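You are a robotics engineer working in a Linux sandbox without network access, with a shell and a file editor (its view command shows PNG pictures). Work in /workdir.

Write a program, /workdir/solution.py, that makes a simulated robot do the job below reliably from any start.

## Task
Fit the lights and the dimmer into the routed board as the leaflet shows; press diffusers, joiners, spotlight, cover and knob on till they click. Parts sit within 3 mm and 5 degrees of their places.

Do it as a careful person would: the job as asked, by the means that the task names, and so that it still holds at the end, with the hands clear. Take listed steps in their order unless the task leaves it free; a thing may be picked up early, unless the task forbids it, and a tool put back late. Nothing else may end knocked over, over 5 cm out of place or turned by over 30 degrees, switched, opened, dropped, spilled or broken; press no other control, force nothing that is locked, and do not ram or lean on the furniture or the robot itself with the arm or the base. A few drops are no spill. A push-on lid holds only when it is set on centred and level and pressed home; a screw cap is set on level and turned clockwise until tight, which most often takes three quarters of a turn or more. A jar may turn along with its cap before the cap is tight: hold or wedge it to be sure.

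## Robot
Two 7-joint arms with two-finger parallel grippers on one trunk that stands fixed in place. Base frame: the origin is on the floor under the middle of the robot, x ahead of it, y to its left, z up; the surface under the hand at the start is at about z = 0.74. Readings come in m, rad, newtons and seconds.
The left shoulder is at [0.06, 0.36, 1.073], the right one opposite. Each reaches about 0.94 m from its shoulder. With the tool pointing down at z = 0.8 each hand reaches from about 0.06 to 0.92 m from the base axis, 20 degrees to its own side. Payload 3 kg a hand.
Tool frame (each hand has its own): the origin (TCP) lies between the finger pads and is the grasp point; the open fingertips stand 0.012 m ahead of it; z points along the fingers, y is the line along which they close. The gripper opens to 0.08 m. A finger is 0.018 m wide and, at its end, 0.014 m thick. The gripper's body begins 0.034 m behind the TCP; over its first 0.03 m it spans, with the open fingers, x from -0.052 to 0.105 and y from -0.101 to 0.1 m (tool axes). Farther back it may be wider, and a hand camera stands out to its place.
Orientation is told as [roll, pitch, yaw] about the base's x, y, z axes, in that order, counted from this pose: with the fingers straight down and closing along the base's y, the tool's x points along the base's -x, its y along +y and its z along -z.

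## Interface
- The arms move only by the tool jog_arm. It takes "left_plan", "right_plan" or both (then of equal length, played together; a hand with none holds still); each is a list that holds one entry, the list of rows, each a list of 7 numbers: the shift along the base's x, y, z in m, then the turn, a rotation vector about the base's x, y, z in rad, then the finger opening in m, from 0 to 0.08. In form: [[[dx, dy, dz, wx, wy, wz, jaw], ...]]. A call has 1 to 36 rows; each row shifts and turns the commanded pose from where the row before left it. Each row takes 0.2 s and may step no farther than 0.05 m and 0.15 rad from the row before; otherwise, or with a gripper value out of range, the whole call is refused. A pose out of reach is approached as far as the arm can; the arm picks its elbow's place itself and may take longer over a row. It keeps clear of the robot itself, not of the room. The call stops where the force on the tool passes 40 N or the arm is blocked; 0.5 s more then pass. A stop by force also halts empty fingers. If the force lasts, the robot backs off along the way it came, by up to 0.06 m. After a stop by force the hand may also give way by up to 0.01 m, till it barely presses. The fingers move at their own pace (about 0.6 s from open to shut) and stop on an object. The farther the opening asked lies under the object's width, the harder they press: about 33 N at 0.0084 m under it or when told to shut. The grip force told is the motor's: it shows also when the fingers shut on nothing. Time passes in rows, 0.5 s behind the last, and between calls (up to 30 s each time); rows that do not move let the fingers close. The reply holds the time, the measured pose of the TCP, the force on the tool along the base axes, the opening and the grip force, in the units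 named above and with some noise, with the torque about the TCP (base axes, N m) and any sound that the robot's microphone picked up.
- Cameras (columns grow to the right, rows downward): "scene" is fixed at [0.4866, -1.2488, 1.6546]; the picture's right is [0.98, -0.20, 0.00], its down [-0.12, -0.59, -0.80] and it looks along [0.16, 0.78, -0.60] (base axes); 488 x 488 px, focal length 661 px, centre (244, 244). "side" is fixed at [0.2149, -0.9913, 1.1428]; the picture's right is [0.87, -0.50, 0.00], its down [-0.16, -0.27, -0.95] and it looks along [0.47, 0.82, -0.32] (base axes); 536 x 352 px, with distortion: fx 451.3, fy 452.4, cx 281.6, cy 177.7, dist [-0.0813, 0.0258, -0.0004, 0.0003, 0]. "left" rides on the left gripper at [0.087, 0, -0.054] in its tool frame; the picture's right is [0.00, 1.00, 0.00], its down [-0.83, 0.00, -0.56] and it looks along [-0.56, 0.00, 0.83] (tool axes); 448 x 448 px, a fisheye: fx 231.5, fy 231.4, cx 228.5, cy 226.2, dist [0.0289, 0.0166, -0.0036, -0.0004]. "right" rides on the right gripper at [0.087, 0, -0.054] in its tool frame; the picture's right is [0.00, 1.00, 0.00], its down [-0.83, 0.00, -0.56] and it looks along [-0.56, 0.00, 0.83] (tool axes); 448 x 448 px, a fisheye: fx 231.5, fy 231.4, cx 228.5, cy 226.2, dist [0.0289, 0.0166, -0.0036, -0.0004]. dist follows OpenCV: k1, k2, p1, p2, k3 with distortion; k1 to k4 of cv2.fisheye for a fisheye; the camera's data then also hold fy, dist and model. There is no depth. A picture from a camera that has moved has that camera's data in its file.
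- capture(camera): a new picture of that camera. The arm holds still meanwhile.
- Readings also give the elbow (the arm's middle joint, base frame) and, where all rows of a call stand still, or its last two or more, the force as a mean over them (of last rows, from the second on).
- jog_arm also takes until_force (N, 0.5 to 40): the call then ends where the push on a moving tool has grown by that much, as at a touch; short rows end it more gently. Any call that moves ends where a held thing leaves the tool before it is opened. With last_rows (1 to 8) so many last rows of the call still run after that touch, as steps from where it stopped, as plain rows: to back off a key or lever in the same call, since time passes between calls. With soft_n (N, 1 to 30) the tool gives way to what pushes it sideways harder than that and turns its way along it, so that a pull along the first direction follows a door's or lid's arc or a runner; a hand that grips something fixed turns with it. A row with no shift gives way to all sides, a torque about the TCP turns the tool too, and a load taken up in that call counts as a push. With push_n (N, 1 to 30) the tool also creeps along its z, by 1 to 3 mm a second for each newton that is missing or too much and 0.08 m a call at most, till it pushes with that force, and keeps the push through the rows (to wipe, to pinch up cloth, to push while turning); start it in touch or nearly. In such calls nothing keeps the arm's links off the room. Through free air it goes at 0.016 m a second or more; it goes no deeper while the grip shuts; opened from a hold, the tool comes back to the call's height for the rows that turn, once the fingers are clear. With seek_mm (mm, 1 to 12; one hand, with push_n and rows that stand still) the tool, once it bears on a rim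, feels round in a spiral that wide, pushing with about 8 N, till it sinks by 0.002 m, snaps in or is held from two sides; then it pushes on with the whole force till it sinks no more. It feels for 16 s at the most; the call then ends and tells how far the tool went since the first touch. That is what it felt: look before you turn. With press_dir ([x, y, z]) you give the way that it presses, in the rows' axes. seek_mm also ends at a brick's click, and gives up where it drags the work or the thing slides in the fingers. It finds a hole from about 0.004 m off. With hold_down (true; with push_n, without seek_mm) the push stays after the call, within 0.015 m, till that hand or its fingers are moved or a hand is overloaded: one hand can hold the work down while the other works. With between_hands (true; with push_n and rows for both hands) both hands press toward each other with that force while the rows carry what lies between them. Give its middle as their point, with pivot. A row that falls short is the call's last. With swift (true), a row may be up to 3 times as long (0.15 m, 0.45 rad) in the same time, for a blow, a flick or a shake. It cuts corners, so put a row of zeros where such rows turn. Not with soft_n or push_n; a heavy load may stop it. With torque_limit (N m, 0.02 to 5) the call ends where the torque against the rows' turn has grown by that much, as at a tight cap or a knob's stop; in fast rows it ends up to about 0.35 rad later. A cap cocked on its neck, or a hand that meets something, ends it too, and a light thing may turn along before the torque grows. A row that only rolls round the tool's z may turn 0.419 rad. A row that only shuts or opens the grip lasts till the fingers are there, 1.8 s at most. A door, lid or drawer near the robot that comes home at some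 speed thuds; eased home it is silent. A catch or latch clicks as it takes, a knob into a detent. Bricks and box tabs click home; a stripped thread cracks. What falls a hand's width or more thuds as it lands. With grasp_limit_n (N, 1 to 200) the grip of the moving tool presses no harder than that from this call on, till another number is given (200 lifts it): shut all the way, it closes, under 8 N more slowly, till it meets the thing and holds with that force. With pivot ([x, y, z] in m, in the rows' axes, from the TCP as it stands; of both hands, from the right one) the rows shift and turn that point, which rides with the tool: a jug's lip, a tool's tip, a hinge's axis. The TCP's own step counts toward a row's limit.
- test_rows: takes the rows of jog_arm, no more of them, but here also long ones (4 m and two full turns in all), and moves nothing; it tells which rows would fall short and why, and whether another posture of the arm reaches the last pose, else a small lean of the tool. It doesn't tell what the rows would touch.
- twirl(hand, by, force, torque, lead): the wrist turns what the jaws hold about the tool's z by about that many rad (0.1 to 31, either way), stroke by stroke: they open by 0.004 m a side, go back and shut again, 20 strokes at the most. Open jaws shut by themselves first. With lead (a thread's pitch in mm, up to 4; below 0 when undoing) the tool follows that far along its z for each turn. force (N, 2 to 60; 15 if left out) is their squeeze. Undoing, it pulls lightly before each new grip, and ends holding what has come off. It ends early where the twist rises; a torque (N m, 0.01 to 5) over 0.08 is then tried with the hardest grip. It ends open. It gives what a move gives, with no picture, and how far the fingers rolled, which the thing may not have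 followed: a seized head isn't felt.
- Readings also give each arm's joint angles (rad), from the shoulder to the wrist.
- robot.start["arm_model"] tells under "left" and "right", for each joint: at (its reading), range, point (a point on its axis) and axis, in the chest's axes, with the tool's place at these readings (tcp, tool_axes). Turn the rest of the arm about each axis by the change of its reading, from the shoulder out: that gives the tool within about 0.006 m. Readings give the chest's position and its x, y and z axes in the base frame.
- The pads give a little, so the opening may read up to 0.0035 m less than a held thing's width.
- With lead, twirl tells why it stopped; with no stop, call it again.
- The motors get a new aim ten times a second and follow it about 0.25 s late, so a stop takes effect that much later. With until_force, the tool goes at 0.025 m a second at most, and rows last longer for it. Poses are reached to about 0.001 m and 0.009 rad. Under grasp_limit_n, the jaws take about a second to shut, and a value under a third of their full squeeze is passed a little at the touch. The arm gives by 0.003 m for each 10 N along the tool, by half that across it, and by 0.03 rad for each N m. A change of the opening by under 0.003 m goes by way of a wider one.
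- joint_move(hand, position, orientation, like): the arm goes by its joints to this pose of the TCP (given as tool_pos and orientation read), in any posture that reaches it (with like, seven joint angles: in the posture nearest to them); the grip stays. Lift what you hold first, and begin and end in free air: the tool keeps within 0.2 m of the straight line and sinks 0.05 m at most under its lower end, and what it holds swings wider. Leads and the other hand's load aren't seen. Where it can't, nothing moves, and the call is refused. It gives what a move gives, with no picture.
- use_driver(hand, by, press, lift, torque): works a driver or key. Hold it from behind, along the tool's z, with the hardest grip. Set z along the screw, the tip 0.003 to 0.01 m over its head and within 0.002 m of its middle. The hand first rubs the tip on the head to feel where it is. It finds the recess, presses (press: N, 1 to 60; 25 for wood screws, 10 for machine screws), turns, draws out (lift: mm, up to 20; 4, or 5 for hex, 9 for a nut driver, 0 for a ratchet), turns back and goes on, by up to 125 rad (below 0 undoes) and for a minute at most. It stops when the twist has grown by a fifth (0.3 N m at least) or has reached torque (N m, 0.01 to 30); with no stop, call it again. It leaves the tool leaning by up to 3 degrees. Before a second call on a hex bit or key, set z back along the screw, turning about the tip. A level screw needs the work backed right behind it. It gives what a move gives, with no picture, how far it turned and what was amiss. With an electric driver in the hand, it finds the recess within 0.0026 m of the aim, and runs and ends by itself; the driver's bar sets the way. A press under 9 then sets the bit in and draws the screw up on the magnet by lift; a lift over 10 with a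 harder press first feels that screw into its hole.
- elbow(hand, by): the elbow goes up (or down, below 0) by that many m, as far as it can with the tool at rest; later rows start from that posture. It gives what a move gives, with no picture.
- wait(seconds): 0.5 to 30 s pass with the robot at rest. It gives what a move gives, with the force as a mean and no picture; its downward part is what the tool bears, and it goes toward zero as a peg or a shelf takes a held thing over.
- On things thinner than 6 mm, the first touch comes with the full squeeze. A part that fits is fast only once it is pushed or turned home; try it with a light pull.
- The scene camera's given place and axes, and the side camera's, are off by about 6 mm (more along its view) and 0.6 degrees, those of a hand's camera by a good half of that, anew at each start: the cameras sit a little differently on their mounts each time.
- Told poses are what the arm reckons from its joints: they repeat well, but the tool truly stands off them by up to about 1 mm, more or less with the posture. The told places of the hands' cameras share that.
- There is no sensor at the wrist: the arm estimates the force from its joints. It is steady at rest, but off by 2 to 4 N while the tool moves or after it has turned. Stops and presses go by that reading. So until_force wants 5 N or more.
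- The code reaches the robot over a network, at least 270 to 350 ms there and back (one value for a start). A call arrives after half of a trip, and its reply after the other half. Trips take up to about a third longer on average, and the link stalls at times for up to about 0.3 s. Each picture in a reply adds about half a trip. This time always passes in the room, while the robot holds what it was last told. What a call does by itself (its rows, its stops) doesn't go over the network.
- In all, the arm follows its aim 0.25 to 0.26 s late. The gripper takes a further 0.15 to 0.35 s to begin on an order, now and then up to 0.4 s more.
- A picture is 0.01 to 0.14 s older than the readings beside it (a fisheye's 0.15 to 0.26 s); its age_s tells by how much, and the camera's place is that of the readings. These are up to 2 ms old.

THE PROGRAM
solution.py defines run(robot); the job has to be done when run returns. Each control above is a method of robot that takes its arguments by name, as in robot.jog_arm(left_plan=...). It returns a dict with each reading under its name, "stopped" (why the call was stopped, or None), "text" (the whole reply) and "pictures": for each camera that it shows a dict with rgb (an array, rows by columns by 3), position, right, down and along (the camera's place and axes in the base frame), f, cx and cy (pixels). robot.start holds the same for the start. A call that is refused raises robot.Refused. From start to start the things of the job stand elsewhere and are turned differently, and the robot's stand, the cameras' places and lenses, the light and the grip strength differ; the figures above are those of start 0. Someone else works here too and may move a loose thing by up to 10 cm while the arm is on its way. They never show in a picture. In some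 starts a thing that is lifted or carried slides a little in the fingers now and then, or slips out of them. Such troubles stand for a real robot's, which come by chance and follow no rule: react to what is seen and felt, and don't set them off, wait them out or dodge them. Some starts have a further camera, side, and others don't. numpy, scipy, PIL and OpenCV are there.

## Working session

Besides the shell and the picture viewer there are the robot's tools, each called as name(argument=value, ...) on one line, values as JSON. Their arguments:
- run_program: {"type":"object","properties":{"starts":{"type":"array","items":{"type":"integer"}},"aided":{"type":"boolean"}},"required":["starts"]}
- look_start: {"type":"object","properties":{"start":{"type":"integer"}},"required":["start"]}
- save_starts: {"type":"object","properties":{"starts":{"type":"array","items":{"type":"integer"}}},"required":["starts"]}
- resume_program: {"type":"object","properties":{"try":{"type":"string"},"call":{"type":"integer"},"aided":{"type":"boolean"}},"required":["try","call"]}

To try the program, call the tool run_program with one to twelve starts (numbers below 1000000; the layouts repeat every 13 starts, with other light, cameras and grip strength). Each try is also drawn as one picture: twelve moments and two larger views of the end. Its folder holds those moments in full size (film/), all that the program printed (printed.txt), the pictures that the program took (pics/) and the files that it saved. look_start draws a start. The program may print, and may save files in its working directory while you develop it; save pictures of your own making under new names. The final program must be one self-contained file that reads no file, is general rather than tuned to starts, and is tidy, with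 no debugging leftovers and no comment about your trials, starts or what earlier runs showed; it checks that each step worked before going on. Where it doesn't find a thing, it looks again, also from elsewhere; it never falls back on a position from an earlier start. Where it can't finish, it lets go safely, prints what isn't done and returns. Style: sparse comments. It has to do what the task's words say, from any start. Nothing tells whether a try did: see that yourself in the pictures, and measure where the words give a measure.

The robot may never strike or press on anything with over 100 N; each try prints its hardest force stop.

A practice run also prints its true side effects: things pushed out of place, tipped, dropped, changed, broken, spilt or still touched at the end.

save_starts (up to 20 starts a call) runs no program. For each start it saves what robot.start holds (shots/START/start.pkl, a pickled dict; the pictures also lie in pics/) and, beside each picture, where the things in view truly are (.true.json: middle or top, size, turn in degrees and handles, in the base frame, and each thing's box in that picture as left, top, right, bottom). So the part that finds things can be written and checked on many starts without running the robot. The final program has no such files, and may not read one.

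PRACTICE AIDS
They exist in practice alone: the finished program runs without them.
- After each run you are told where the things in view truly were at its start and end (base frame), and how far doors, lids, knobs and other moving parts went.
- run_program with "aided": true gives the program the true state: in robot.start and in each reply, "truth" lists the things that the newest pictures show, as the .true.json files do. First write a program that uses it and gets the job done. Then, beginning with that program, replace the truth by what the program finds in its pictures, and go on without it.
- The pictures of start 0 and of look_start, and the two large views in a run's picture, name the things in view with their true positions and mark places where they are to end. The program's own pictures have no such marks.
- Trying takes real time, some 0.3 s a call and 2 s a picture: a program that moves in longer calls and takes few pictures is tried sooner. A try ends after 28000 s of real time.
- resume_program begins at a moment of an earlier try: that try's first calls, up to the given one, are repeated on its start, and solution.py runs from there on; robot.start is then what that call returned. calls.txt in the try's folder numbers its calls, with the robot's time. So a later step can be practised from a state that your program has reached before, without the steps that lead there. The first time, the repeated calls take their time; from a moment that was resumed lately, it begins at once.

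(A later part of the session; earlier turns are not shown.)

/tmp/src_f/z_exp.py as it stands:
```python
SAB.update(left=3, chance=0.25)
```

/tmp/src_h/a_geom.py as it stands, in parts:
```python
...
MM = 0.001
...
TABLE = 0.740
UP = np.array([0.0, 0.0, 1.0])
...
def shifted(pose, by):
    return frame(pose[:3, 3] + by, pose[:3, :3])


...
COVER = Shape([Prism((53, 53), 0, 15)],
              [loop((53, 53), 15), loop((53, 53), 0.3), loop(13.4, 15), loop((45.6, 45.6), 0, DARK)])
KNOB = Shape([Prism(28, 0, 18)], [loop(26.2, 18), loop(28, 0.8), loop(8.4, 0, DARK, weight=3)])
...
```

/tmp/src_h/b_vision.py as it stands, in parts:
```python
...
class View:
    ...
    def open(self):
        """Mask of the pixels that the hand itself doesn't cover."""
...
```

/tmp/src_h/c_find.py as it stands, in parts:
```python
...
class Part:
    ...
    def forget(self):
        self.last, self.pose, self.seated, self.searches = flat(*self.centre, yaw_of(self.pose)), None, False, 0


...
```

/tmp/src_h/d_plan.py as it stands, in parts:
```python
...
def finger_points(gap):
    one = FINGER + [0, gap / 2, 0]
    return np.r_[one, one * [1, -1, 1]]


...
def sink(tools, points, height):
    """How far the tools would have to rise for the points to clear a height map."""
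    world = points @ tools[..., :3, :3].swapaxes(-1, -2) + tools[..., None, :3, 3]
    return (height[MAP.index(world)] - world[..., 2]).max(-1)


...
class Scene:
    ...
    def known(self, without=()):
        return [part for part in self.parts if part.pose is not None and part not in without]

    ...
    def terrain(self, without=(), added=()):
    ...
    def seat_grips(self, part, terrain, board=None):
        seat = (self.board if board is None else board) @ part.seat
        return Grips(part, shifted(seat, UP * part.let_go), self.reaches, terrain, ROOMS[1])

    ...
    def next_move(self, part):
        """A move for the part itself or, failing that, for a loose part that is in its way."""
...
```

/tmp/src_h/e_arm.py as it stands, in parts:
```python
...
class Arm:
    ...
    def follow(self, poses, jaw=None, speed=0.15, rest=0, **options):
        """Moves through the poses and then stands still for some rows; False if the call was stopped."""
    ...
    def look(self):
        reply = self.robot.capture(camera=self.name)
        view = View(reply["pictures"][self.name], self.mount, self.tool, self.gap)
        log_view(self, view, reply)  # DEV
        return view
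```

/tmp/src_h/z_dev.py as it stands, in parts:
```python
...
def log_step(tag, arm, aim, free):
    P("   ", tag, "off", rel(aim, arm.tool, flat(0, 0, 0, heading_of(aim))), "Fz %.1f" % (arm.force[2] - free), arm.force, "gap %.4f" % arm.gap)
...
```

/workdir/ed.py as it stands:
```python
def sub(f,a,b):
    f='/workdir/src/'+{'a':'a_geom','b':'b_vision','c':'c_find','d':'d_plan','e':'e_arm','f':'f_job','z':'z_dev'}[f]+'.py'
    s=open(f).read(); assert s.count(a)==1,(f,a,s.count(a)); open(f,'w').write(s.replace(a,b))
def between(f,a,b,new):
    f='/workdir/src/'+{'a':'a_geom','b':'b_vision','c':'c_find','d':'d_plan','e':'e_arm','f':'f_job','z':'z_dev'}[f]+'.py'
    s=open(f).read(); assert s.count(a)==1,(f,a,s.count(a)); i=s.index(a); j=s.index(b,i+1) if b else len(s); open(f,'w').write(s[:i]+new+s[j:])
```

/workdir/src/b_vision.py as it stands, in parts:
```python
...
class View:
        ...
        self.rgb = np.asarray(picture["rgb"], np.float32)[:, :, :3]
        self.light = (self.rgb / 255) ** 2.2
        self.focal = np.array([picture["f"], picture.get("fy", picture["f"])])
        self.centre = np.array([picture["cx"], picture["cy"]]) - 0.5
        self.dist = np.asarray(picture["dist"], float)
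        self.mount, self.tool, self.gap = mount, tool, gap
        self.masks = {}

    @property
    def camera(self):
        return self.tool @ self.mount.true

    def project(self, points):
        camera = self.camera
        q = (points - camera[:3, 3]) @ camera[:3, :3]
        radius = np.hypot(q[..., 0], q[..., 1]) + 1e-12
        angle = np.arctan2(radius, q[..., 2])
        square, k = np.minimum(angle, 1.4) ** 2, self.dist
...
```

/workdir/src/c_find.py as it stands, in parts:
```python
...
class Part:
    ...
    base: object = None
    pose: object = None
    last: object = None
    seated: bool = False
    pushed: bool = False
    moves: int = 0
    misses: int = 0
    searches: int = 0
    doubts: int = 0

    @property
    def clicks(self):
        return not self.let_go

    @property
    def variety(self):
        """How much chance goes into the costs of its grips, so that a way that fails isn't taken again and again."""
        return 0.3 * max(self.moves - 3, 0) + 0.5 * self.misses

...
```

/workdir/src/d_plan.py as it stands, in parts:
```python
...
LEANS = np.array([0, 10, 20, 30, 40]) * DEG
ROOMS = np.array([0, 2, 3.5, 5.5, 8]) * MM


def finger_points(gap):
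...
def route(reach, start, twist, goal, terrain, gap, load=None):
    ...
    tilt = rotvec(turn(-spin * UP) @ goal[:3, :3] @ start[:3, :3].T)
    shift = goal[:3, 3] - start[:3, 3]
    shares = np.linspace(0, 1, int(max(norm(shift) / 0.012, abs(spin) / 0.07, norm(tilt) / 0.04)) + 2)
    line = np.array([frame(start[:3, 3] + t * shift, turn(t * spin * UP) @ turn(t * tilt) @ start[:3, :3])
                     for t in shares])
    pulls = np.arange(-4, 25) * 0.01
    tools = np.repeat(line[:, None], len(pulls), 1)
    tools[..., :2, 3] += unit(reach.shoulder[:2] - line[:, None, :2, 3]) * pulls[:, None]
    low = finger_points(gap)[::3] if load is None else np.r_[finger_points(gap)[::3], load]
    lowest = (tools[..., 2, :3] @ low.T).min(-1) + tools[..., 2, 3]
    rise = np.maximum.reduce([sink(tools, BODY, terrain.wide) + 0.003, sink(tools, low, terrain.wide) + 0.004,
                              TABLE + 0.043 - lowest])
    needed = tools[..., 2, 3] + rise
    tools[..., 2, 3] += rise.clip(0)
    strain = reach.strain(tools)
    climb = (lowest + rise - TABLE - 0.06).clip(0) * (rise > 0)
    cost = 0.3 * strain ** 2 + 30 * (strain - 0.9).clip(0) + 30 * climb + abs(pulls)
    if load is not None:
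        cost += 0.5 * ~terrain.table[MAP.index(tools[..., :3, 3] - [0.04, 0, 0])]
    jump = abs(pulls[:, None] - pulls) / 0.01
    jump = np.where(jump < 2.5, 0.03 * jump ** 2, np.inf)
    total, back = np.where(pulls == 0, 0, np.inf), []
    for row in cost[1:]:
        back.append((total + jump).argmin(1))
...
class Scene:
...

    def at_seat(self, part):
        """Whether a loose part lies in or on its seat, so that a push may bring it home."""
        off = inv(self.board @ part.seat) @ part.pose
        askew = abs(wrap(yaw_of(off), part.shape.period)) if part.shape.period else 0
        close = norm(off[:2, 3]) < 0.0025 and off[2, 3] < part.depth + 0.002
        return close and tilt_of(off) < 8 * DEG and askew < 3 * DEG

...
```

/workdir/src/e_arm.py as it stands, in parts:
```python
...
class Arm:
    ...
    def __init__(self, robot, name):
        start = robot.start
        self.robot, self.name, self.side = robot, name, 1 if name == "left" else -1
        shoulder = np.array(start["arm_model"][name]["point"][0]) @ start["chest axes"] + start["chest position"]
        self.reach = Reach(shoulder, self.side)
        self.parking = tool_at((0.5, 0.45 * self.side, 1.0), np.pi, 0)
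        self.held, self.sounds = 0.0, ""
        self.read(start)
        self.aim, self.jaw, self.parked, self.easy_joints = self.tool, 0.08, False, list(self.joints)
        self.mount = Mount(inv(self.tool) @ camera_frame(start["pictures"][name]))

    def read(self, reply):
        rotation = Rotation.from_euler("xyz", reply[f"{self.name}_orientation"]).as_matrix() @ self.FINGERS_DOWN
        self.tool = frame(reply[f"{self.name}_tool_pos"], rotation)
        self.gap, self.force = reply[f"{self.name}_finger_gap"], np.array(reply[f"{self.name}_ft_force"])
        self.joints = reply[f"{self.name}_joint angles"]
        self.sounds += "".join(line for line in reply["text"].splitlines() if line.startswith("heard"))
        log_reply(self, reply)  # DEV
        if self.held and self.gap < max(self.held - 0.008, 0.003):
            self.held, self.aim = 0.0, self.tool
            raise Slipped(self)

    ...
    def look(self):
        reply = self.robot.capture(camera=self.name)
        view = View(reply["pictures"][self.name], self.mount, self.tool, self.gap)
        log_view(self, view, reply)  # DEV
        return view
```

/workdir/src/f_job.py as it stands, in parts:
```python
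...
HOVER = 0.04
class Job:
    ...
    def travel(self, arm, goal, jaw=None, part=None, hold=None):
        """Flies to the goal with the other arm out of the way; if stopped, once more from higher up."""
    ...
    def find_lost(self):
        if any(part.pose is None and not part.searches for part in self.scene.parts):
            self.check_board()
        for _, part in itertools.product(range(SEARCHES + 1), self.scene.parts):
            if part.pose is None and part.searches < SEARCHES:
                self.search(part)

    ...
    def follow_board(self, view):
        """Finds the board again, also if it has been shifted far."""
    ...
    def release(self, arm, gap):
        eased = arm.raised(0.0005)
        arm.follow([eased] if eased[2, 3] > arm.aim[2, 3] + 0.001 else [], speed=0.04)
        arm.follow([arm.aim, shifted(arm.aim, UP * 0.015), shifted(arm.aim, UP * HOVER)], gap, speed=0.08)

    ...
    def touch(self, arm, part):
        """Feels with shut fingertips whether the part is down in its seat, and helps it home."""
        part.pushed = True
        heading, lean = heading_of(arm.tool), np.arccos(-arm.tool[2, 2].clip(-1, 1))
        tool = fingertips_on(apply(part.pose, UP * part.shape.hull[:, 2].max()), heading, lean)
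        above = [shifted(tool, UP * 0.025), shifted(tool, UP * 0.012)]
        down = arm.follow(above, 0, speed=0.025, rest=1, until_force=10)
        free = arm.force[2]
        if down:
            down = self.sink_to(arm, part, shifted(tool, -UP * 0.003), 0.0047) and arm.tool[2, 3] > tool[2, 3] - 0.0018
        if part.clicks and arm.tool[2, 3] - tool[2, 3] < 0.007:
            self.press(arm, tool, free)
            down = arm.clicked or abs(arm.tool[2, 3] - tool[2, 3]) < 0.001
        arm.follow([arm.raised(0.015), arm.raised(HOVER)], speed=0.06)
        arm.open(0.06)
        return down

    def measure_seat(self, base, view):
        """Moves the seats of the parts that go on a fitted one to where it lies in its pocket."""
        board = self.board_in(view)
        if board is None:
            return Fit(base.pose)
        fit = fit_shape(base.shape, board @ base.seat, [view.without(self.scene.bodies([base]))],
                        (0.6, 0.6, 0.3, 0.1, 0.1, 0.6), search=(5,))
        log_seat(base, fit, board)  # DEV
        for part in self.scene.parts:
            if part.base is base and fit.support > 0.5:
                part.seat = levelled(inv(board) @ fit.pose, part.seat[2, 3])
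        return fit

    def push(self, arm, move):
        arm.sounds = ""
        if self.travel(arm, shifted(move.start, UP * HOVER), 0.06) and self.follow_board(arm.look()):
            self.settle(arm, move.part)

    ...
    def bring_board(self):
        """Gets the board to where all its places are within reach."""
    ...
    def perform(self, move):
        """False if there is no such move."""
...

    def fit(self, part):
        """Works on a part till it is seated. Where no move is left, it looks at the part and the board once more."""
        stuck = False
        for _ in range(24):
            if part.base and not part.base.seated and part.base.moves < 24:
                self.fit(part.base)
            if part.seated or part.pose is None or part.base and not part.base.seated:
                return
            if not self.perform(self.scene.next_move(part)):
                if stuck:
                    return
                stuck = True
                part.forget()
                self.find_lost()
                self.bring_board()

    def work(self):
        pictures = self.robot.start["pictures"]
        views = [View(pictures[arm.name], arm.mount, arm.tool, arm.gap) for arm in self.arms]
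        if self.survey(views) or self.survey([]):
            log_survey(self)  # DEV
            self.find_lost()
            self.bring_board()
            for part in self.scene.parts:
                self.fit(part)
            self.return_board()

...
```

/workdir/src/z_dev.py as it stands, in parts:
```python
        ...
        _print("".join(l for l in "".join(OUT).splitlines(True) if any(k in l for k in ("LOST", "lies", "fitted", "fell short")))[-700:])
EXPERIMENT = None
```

```bash
cd /workdir && python - <<'E'
from ed import *
# clearance for a load that may slide
sub('d','''    low = finger_points(gap)[::3] if load is None else np.r_[finger_points(gap)[::3], load]
''','''    low, margin = finger_points(gap)[::3], 0.004
    if load is not None:
        low, margin = np.r_[low, load], margin + SLIDE
''')
sub('d','sink(tools, low, terrain.wide) + 0.004,','sink(tools, low, terrain.wide) + margin,')
sub('d','climb = (lowest + rise - TABLE - 0.06).clip(0)','climb = (lowest + rise - TABLE - 0.056 - margin).clip(0)')
sub('d','''ROOMS = np.array([0, 2, 3.5, 5.5, 8]) * MM
''','''ROOMS = np.array([0, 2, 3.5, 5.5, 8]) * MM
SLIDE = 0.011  # how far a carried part may sag in the fingers
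''')
# listening
sub('e','''        self.held, self.sounds = 0.0, ""
''','''        self.held, self.sounds, self.popped = 0.0, "", False
''')
sub('e','''        self.sounds += "".join(line for line in reply["text"].splitlines() if line.startswith("heard"))
''','''        self.listen(reply)
''')
sub('e','''    @property
    def clicked(self):''','''    def listen(self, reply):
        heard = "".join(line for line in reply["text"].splitlines() if line.startswith("heard"))
        self.sounds += heard
        self.popped |= "pop" in heard

    @property
    def clicked(self):''')
sub('e','''        view = View(reply["pictures"][self.name], self.mount, self.tool, self.gap)
''','''        self.listen(reply)
        view = View(reply["pictures"][self.name], self.mount, self.tool, self.gap)
''')
sub('c','''    doubts: int = 0
''','''    doubts: int = 0
    patience: int = 30
''')
sub('f','''        """Feels with shut fingertips whether the part is down in its seat, and helps it home."""''',
'''        """Feels with the fingertips whether the part is down in its seat, and helps it home."""''')
sub('f','''        down = arm.follow(above, 0, speed=0.025, rest=1, until_force=10)''',
'''        gap = KNOB.width + 0.005 if part.shape is COVER else 0
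        down = arm.follow(above, gap, speed=0.025, rest=1, until_force=10)''')
between('f','    def fit(self, part):','    def work(self)','''    def mind_pops(self):
        """A pop means that some catch has let go, so all of them are to be pressed again."""
        for arm in self.arms:
            for part in self.scene.parts:
                if arm.popped and part.seated and part.clicks:
                    part.seated = part.pushed = False
            arm.popped = False

    def fit_parts(self):
        """Works on the first part that isn't seated. Where no move is left, it looks at part and board again."""
        while part := self.scene.next_part():
            part.patience -= 1
            if not self.perform(self.scene.next_move(part)):
                part.patience -= 10
                part.forget()
                self.find_lost()
                self.bring_board()
            experiment_hook(self, part)  # DEV
            self.mind_pops()

''')
sub('f','''            for part in self.scene.parts:
                self.fit(part)
''','''            self.fit_parts()
''')
sub('d','''    def at_seat(self, part):''','''    def next_part(self):
        return next((part for part in self.known()
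                     if not part.seated and part.patience > 0 and (part.base is None or part.base.seated)), None)

    def at_seat(self, part):''')
sub('z','''EXPERIMENT = None''','''EXPERIMENT = None
def experiment_hook(job, part):
    if part.seated and part.name in SAB.get("pops", {}):
        victim = [p for p in job.scene.parts if p.name == SAB["pops"][part.name]][0]; del SAB["pops"][part.name]
        m = job.scene.push(victim, job.scene.seat_grips(victim, job.scene.terrain([victim]))); arm = job.arms[m.arm]
        P("TUG", victim.name)
        job.travel(arm, shifted(m.start, UP * HOVER), victim.shape.width + 0.006); job.follow_board(arm.look())
        arm.follow([m.start], speed=0.025, until_force=10); arm.open(0)
        for k in range(12):
            arm.follow([shifted(arm.aim, UP * 0.001)], speed=0.02, rest=2); log_step("tug", arm, m.start, 0)
            if arm.popped: break
        arm.follow([m.start], speed=0.02) if SAB.get("back") else None
        job.release(arm, victim.shape.width + 0.006); arm.look()
        P("  victim", [(t["centre"], t["tilt"]) for t in LOG["truth"] or [] if t["name"].endswith(victim.name)]); arm.popped = True''')
E
echo 'SAB.update(pops={"dimmer module":"medium diffuser","dimmer knob":"spotlight"})' > src/z_exp.py; python build.py; sed -n '/def work/,/def leave/p' src/f_job.py
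```

```text
2271 lines
    def work(self):
        pictures = self.robot.start["pictures"]
        views = [View(pictures[arm.name], arm.mount, arm.tool, arm.gap) for arm in self.arms]
        if self.survey(views) or self.survey([]):
            log_survey(self)  # DEV
            self.find_lost()
            self.bring_board()
            self.fit_parts()
            self.return_board()

    def leave(self):
```

run_program(starts=[88,89], aided=true)

```text
start 88: the program ran to its end; ended at 7246 s after 3296 calls; force stops 0; side effects: none; picture: runs/036_start88/film.png
truly, at the start (base frame, m): routed board middle [0.759, 0.064, 0.752], turned -89.0 degrees; long light bar middle [0.593, 0.211, 0.748], turned 76.0 degrees; medium light bar middle [0.877, 0.403, 0.748], turned -92.0 degrees; short light bar middle [0.778, 0.29, 0.748], turned -156.0 degrees; dimmer module middle [0.661, -0.193, 0.759], turned 75.0 degrees; long diffuser middle [0.689, 0.359, 0.748], turned -1.0 degrees; medium diffuser middle [0.628, 0.45, 0.748], turned 47.0 degrees; short diffuser middle [0.758, 0.421, 0.748], turned -103.0 degrees; round joiner middle [0.831, -0.195, 0.751], turned -131.0 degrees; round joiner middle [0.604, -0.018, 0.751], turned -170.0 degrees; round joiner middle [0.598, -0.279, 0.751], turned -26.0 degrees; round spotlight middle [0.929, -0.241, 0.751], turned 147.0 degrees; dimmer cover middle [0.602, -0.122, 0.747], turned 92.0 degrees; dimmer knob middle [0.715, -0.347, 0.749], turned 66.0 degrees
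truly, at the end (base frame, m): routed board middle [0.763, 0.06, 0.752], turned -89.0 degrees; long light bar middle [0.832, 0.062, 0.762], turned 91.0 degrees; medium light bar middle [0.765, -0.064, 0.762], turned -179.0 degrees; short light bar middle [0.778, 0.185, 0.762], turned -179.0 degrees; dimmer module middle [0.704, 0.184, 0.773], turned 91.0 degrees; long diffuser middle [0.832, 0.062, 0.773], turned 91.0 degrees; medium diffuser middle [0.765, -0.064, 0.773], turned 1.0 degrees; short diffuser middle [0.778, 0.185, 0.773], turned -178.0 degrees; round joiner middle [0.695, -0.066, 0.765], turned -92.0 degrees; round joiner middle [0.83, 0.187, 0.765], turned -127.0 degrees; round joiner middle [0.835, -0.063, 0.765], turned 25.0 degrees; round spotlight middle [0.733, 0.06, 0.765], turned 133.0 degrees; dimmer cover middle [0.704, 0.184, 0.771], turned 91.0 degrees; dimmer knob middle [0.704, 0.184, 0.789], turned 127.0 degrees; black plug middle [0.658, -0.545, 0.747], turned 90.0 degrees; yellow plug middle [0.704, -0.555, 0.747], turned 90.0 degrees
 442.1    [right] stopped in row 4 (right hand): the force on the tool changed by as much as was asked; the  ["stopped in row 4 (right hand): the force on the tool changed by as much as was asked; the commanded pose now lies on the row's line, as far along as the tool go"] [0.778, -0.153, 0.77] F [1.1 0.2 1.4]
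not fitted: long diffuser, medium diffuser, short diffuser, joiner, joiner, joiner, spotlight, dimmer cover, dimmer knob

start 89: the program ran to its end; ended at 7021 s after 3205 calls; force stops 0; side effects: none; picture: runs/036_start89/film.png
truly, at the start (base frame, m): routed board middle [0.776, -0.033, 0.752], turned -91.0 degrees; long light bar middle [0.72, 0.182, 0.748], turned 8.0 degrees; medium light bar middle [0.907, 0.225, 0.748], turned 12.0 degrees; short light bar middle [0.921, 0.381, 0.748], turned 177.0 degrees; dimmer module middle [0.621, -0.109, 0.759], turned 92.0 degrees; long diffuser middle [0.808, 0.301, 0.748], turned -167.0 degrees; medium diffuser middle [0.678, 0.414, 0.748], turned -27.0 degrees; short diffuser middle [0.637, 0.271, 0.748], turned -29.0 degrees; round joiner middle [0.89, -0.34, 0.751], turned 102.0 degrees; round joiner middle [0.606, -0.436, 0.751], turned -51.0 degrees; round joiner middle [0.719, -0.266, 0.751], turned -95.0 degrees; round spotlight middle [0.806, -0.255, 0.751], turned -86.0 degrees; dimmer cover middle [0.808, -0.349, 0.747], turned 25.0 degrees; dimmer knob middle [0.655, -0.355, 0.749], turned 119.0 degrees; black plug middle [0.658, -0.595, 0.747], turned 90.0 degrees; red plug middle [0.75, -0.575, 0.747], turned 90.0 degrees
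truly, at the end (base frame, m): routed board middle [0.694, -0.04, 0.752], turned -91.0 degrees; long light bar middle [0.764, -0.041, 0.762], turned -91.0 degrees; medium light bar middle [0.693, -0.166, 0.762], turned -1.0 degrees; short light bar middle [0.713, 0.085, 0.762], turned 179.0 degrees; dimmer module middle [0.64, 0.086, 0.773], turned 89.0 degrees; long diffuser middle [0.764, -0.041, 0.773], turned 89.0 degrees; medium diffuser middle [0.693, -0.166, 0.773], turned 179.0 degrees; short diffuser middle [0.713, 0.085, 0.773], turned 0.0 degrees; round joiner middle [0.623, -0.164, 0.765], turned 129.0 degrees; round joiner middle [0.763, -0.166, 0.765], turned -19.0 degrees; round joiner middle [0.766, 0.084, 0.765], turned -71.0 degrees; round spotlight middle [0.664, -0.04, 0.765], turned -57.0 degrees; dimmer cover middle [0.64, 0.086, 0.771], turned 90.0 degrees; dimmer knob middle [0.64, 0.086, 0.789], turned 164.0 degrees; black plug middle [0.658, -0.595, 0.747], turned 90.0 degrees; yellow plug middle [0.704, -0.605, 0.747], turned 90.0 degrees
not fitted: long diffuser, medium diffuser, short diffuser, joiner, joiner, joiner, spotlight, dimmer cover, dimmer knob
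```

```bash
cd /workdir; cp /tmp/final_035.py solution.py; grep -n "TUG\|pop\|snap\|victim" runs/036_start89/log.txt | cut -c1-150 | head -40; grep -c pop runs/036_start8*/log.txt; n=$(grep -n TUG runs/036_start89/log.txt | head -1 | cut -d: -f1); sed -n "$n,$((n+70))p" runs/036_start89/log.txt | cut -c1-170
```

```text
80: 300.6    [left]  ['heard: snap'] [0.716, -0.036, 0.784] F [-0.5  2.1  5.8]
91: 329.9    [left]  ['heard: snap'] [0.643, -0.16, 0.786] F [-0.7  0.5  3.7]
102: 355.2    [left]  ['heard: snap'] [0.665, 0.089, 0.786] F [-2.4  2.2  5.5]
115: 389.8    [right]  ['heard: snap'] [0.721, 0.092, 0.779] F [-3.6  0.   6.6]
127: 418.1    [right]  ['heard: snap'] [0.717, -0.164, 0.779] F [-2.7 -0.6  5.3]
138: 444.6    [right]  ['heard: snap'] [0.573, -0.158, 0.78] F [-0.8  0.2  5.3]
150: 472.4    [right]  ['heard: snap'] [0.615, -0.034, 0.78] F [-2.8 -2.9  9.4]
164: 507.4 TUG medium diffuser
178: 546.6   victim [([0.644, -0.16, 0.773], 0)]
244: 752.5    [right]  ['heard: snap'] [0.594, 0.091, 0.78] F [ 1.9 -0.2  4.9]
257: 786.1    [right]  ['heard: snap'] [0.594, 0.09, 0.797] F [-0.3 -0.8  4.1]
259: 789.2 TUG spotlight
267: 819.7    [left]  ['heard: pop'] [0.618, -0.035, 0.786] F [ 1.9 -0.3  0.6]
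269: 821.8   victim [([0.617, -0.035, 0.773], 0)]
323: 995.7    [left]  ['heard: snap'] [0.623, -0.039, 0.79] F [ 0.4  1.7 10.9]
338:1029.7    [left]  ['heard: pop'] [0.599, 0.087, 0.811] F [-3.9  2.4 22.5]
405:1246.6    [left]  ['heard: pop'] [0.576, -0.16, 0.8] F [ 1.6  1.5 -0.5]
412:1254.5    [left]  ['heard: snap'] [0.576, -0.161, 0.779] F [-1.8  2.6  6.8]
470:1436.1    [left]  ['heard: snap'] [0.601, 0.088, 0.792] F [-3.3  1.   8.2]
477:1451.6    [left]  ['heard: pop'] [0.6, 0.086, 0.811] F [-3.5  4.9 16.9]
535:1658.8    [left]  ['heard: snap'] [0.602, 0.09, 0.793] F [0.7 0.8 7. ]
542:1674.2    [left]  ['heard: pop'] [0.6, 0.085, 0.811] F [-2.7  2.5 16.7]
599:1852.2    [right]  ['heard: snap'] [0.589, 0.09, 0.793] F [-1.7 -1.1  8.4]
606:1867.5    [right]  ['heard: pop'] [0.59, 0.094, 0.811] F [-6.7 -3.1 15.3]
664:2046.0    [left]  ['heard: snap'] [0.59, 0.09, 0.793] F [-4.3 -0.4  7.3]
672:2071.7    [right]  ['heard: pop'] [0.6, 0.09, 0.812] F [-1.8 -5.8 19.8]
730:2250.0    [left]  ['heard: snap'] [0.593, 0.09, 0.793] F [-4.3 -0.7  8.8]
738:2276.1    [right]  ['heard: pop'] [0.591, 0.091, 0.811] F [-5.8 -3.5 18.4]
795:2444.0    [right]  ['heard: snap'] [0.602, 0.09, 0.793] F [-2.8 -3.1  5.4]
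802:2468.8    [left]  ['heard: pop'] [0.595, 0.088, 0.812] F [-6.9 -0.9 19.4]
859:2656.1    [left]  ['heard: snap'] [0.592, 0.09, 0.792] F [-3.  -0.2  7.6]
866:2672.9    [left]  ['heard: pop'] [0.599, 0.094, 0.812] F [-6.1  2.7 19.8]
925:2893.6    [left]  ['heard: snap'] [0.604, 0.09, 0.793] F [-2.5  1.1  9. ]
932:2912.6    [left]  ['heard: pop'] [0.593, 0.091, 0.811] F [-4.8  1.3 17.4]
988:3094.5    [left]  ['heard: snap'] [0.594, 0.09, 0.793] F [-3.4  1.3  9. ]
996:3120.8    [right]  ['heard: pop'] [0.608, 0.092, 0.811] F [-4.2 -3.5 20.4]
1052:3320.8    [left]  ['heard: snap'] [0.594, 0.09, 0.792] F [-0.7 -1.6  7.8]
1060:3348.5    [right]  ['heard: pop'] [0.609, 0.091, 0.811] F [-1.9 -3.6 20.8]
1119:3509.7    [left]  ['heard: snap'] [0.603, 0.092, 0.791] F [-3.1  0.9  6.7]
1126:3527.1    [left]  ['heard: pop'] [0.604, 0.097, 0.811] F [-4.9  1.9 16.4]
runs/036_start88/log.txt:35
runs/036_start89/log.txt:35
 507.4 TUG medium diffuser
 522.6   v65 board board q 0.96 seen 0.15 at [0.6456, -0.0358, 0.7404] yaw -91.0 truth d [-0.4 -0.8  0.4] tilt 0/0
 528.7     tug off [ 0.2 -0.   0.  -0.2 -0.1 -0. ] Fz -0.3 [ 0.4  0.6 -0.3] gap 0.0170
 530.1     tug off [ 0.2 -0.1  0.9 -0.2 -0.1 -0. ] Fz -0.2 [ 0.6  0.6 -0.2] gap 0.0170
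 531.5     tug off [ 0.2  0.1  2.2 -0.2 -0.1 -0. ] Fz -0.9 [ 0.5  1.2 -0.9] gap 0.0170
 533.0     tug off [ 0.2 -0.1  2.8 -0.2 -0.1 -0. ] Fz 0.0 [0.8 0.9 0. ] gap 0.0170
 534.5     tug off [-0.  -0.   4.  -0.2 -0.1 -0. ] Fz 0.5 [1.5 0.8 0.5] gap 0.0170
 536.0     tug off [ 0.2 -0.1  4.8 -0.2 -0.1 -0. ] Fz 0.4 [1.  0.3 0.4] gap 0.0170
 537.4     tug off [-0.   0.1  6.  -0.2 -0.1 -0. ] Fz 0.4 [ 0.3 -1.   0.4] gap 0.0170
 538.9     tug off [ 0.2 -0.1  6.9 -0.2 -0.1 -0. ] Fz 0.8 [ 0.6 -1.5  0.8] gap 0.0170
 540.4     tug off [-0.  -0.   8.2 -0.2 -0.1 -0. ] Fz 1.1 [ 0.3 -1.1  1.1] gap 0.0170
 541.8     tug off [ 0.1  0.2  8.8 -0.2 -0.1 -0. ] Fz 0.6 [ 0.4 -1.1  0.6] gap 0.0170
 543.3     tug off [ 0.1  0.1 10.  -0.2 -0.1 -0. ] Fz -0.1 [ 0.3 -0.2 -0.1] gap 0.0170
 544.8     tug off [ 0.1  0.2 10.9 -0.2 -0.1 -0. ] Fz -1.8 [ 0.9 -0.2 -1.8] gap 0.0170
 546.6   victim [([0.644, -0.16, 0.773], 0)]
 546.6 == push long diffuser R c0.0 lean 10 (0.715 -0.037 h-91)>- strain 0.00 0.00
 560.5   v67 board board q 0.97 seen 0.13 at [0.6457, -0.0355, 0.7402] yaw -91.0 truth d [-0.3 -0.5  0.2] tilt 0/0
 565.5     sink 0.0012 off [-0.3  0.4  3.3  0.3  0.2  0. ] Fz 5.8 [ 0.3 -2.9  6.4] gap 0.0000
 567.0     press off [-0.4  0.7  0.3  0.2  0.2  0. ] Fz 4.6 [ 0.2 -1.8  5.2] gap 0.0000
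 568.4     press off [-0.5  0.6  0.3  0.4  0.2  0.1] Fz 8.5 [ 0.7 -2.3  9.1] gap 0.0000
 569.9     press off [-0.6  0.8  0.2  0.4  0.3  0.1] Fz 14.5 [-2.7 -2.9 15.1] gap 0.0000
 571.3     press off [-0.8  0.9  0.1  0.4  0.3  0.1] Fz 20.5 [-4.9 -5.2 21.1] gap 0.0000
 572.8     press off [-0.6  0.9 -0.   0.4  0.3  0.1] Fz 26.4 [-7.6 -7.3 27. ] gap 0.0000
 576.6 == push medium diffuser L c0.0 lean 20 (0.644 -0.160 h-1)>- strain 0.00 0.00
 590.7   v68 board board q 0.96 seen 0.17 at [0.6457, -0.0356, 0.7402] yaw -91.0 truth d [-0.3 -0.7  0.2] tilt 0/0
 595.7     sink 0.0012 off [ 0.4 -0.1  2.9  0.   0.1  0. ] Fz 3.5 [-0.3  1.7  3.9] gap 0.0000
 597.1     press off [ 0.4 -0.1 -0.1  0.   0.1  0. ] Fz 3.3 [-0.3  1.4  3.7] gap 0.0000
 598.5     press off [ 0.4 -0.1 -0.2 -0.2 -0.3 -0.1] Fz 6.7 [0.1 1.6 7.1] gap 0.0000
 600.0     press off [ 0.7 -0.4 -0.2 -0.2 -0.3 -0.1] Fz 11.7 [-1.5  3.1 12.1] gap 0.0000
 601.4     press off [ 1.  -0.9 -0.3 -0.2 -0.4 -0.1] Fz 17.0 [-3.5  4.5 17.4] gap 0.0000
 602.9     press off [ 1.1 -1.1 -0.4 -0.2 -0.3 -0. ] Fz 22.0 [-5.7  7.  22.4] gap 0.0000
 604.3     press off [ 1.1 -1.  -0.4 -0.3 -0.5 -0. ] Fz 26.3 [-5.1  6.3 26.7] gap 0.0000
 608.0 == push short diffuser L c0.0 lean 10 (0.666 0.089 h-1)>- strain 0.00 0.00
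 612.1   v69 board board q 0.97 seen 0.15 at [0.6458, -0.0358, 0.74] yaw -91.1 truth d [-0.2 -0.8  0. ] tilt 0/0
 617.0     sink 0.0012 off [-0.1 -0.4  3.  -0.2  0.1 -0.5] Fz 4.9 [-1.3  2.9  6.5] gap 0.0000
 618.5     press off [-0.2 -0.3 -0.  -0.2  0.1 -0.5] Fz 2.7 [0.3 2.3 4.3] gap 0.0000
 619.9     press off [-0.2 -0.4 -0.1 -0.2  0.1 -0.5] Fz 7.7 [-0.4  2.6  9.3] gap 0.0000
 621.4     press off [ 0.2 -0.7 -0.2 -0.2  0.1 -0.5] Fz 13.3 [-2.4  3.7 14.9] gap 0.0000
 622.8     press off [ 0.8 -0.8 -0.5 -0.2 -0.2 -0.4] Fz 19.8 [-2.3  3.6 21.4] gap 0.0000
 624.3     press off [ 0.8 -0.9 -0.6 -0.3 -0.3 -0.4] Fz 24.7 [-5.   5.2 26.3] gap 0.0000
 627.9 == push joiner L c0.5 lean 10 (0.721 0.091 h44)>- strain 0.00 0.00
 631.1   v70 board board q 0.92 seen 0.15 at [0.6459, -0.0362, 0.74] yaw -91.1 truth d [-0.  -1.2 -0. ] tilt 0/0
 635.9     sink 0.0012 off [-0.1  0.2  3.1  0.  -0.4  0.1] Fz 6.5 [-1.7  1.7  5.9] gap 0.0000
 637.4     press off [-0.2  0.2  0.1  0.  -0.3  0.1] Fz 6.8 [-2.2  1.4  6.2] gap 0.0000
 638.8     press off [-0.4  0.1  0.1  0.  -0.3  0.1] Fz 9.9 [-3.4  2.5  9.3] gap 0.0000
 640.2     press off [-0.6 -0.   0.1 -0.1 -0.4  0.1] Fz 14.2 [-3.4  2.2 13.6] gap 0.0000
 641.7     press off [-0.6 -0.2  0.1 -0.1 -0.3  0.1] Fz 19.5 [-5.8  3.5 18.9] gap 0.0000
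 643.1     press off [-0.7 -0.3  0.  -0.1 -0.3  0.1] Fz 25.8 [-10.    4.5  25.2] gap 0.0000
 646.8 == push joiner R c0.5 lean 10 (0.717 -0.166 h-46)>- strain 0.00 0.00
 657.9   v71 board board q 0.93 seen 0.13 at [0.646, -0.035, 0.7401] yaw -91.0 truth d [-1.   1.   0.1] tilt 0/0
 662.7     sink 0.0012 off [ 0.3  0.1  3.6  0.3  0.1 -0. ] Fz 7.2 [-1.1 -1.   8.2] gap 0.0000
 664.2     press off [0.5 0.1 0.6 0.3 0.1 0.1] Fz 5.6 [-0.5 -1.2  6.6] gap 0.0000
 665.7     press off [0.6 0.1 0.5 0.3 0.1 0.1] Fz 9.7 [-2.3 -1.7 10.7] gap 0.0000
 667.1     press off [0.6 0.2 0.5 0.3 0.1 0.1] Fz 15.7 [-4.7 -3.  16.7] gap 0.0000
 668.6     press off [0.7 0.3 0.5 0.4 0.  0.1] Fz 20.5 [-4.9 -2.5 21.5] gap 0.0000
 670.0     press off [ 0.7  0.3  0.5  0.4 -0.1  0.1] Fz 26.8 [-6.  -4.5 27.8] gap 0.0000
 673.7 == push joiner L c0.0 lean 10 (0.574 -0.159 h-16)>- strain 0.00 0.00
 686.4   v72 board board q 0.92 seen 0.12 at [0.6462, -0.0356, 0.7401] yaw -91.1 truth d [-0.8 -0.6  0.1] tilt 0/0
 691.5     sink 0.0012 off [ 0.8 -0.6  4.7  0.3  0.   0.1] Fz 9.0 [-2.2  2.7  7.8] gap 0.0000
 693.0     press off [ 0.8 -0.5  1.7  0.2  0.   0.1] Fz 7.0 [-0.4  1.1  5.8] gap 0.0000
 694.4     press off [ 0.9 -0.6  1.5  0.2 -0.2  0.2] Fz 11.8 [-1.7  2.  10.6] gap 0.0000
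 695.8     press off [ 0.9 -0.7  1.3  0.3 -0.4  0.1] Fz 17.5 [-3.9  4.4 16.3] gap 0.0000
 697.2     press off [ 0.9 -0.9  1.2  0.4 -0.5  0.2] Fz 20.9 [-5.4  6.1 19.7] gap 0.0000
 698.7     press off [ 1.  -1.3  0.9  0.5 -0.7  0.3] Fz 25.9 [-7.6  8.4 24.7] gap 0.0000
 702.5 == push spotlight L c0.0 lean 10 (0.616 -0.035 h-31)>- strain 0.00 0.00
 705.6   v73 board board q 0.97 seen 0.14 at [0.646, -0.0358, 0.7404] yaw -91.1 truth d [-1.1  0.2  0.4] tilt 0/0
 710.6     sink 0.0012 off [ 0.  -0.5  3.1 -0.1  0.2  0.1] Fz 8.0 [-2.9  2.   8.1] gap 0.0000
 712.1     press off [ 0.  -0.5  0.1 -0.1  0.2  0.1] Fz 8.0 [-2.8  2.1  8.1] gap 0.0000
 713.5     press off [ 0.1 -0.5  0.1 -0.1  0.2  0.1] Fz 11.8 [-4.1  3.1 11.9] gap 0.0000
 715.0     press off [ 0.  -0.5 -0.1 -0.1  0.2  0.1] Fz 17.1 [-6.1  5.1 17.2] gap 0.0000
 716.4     press off [ 0.  -0.5 -0.1 -0.1  0.2  0.1] Fz 23.3 [-7.9  6.2 23.4] gap 0.0000
```

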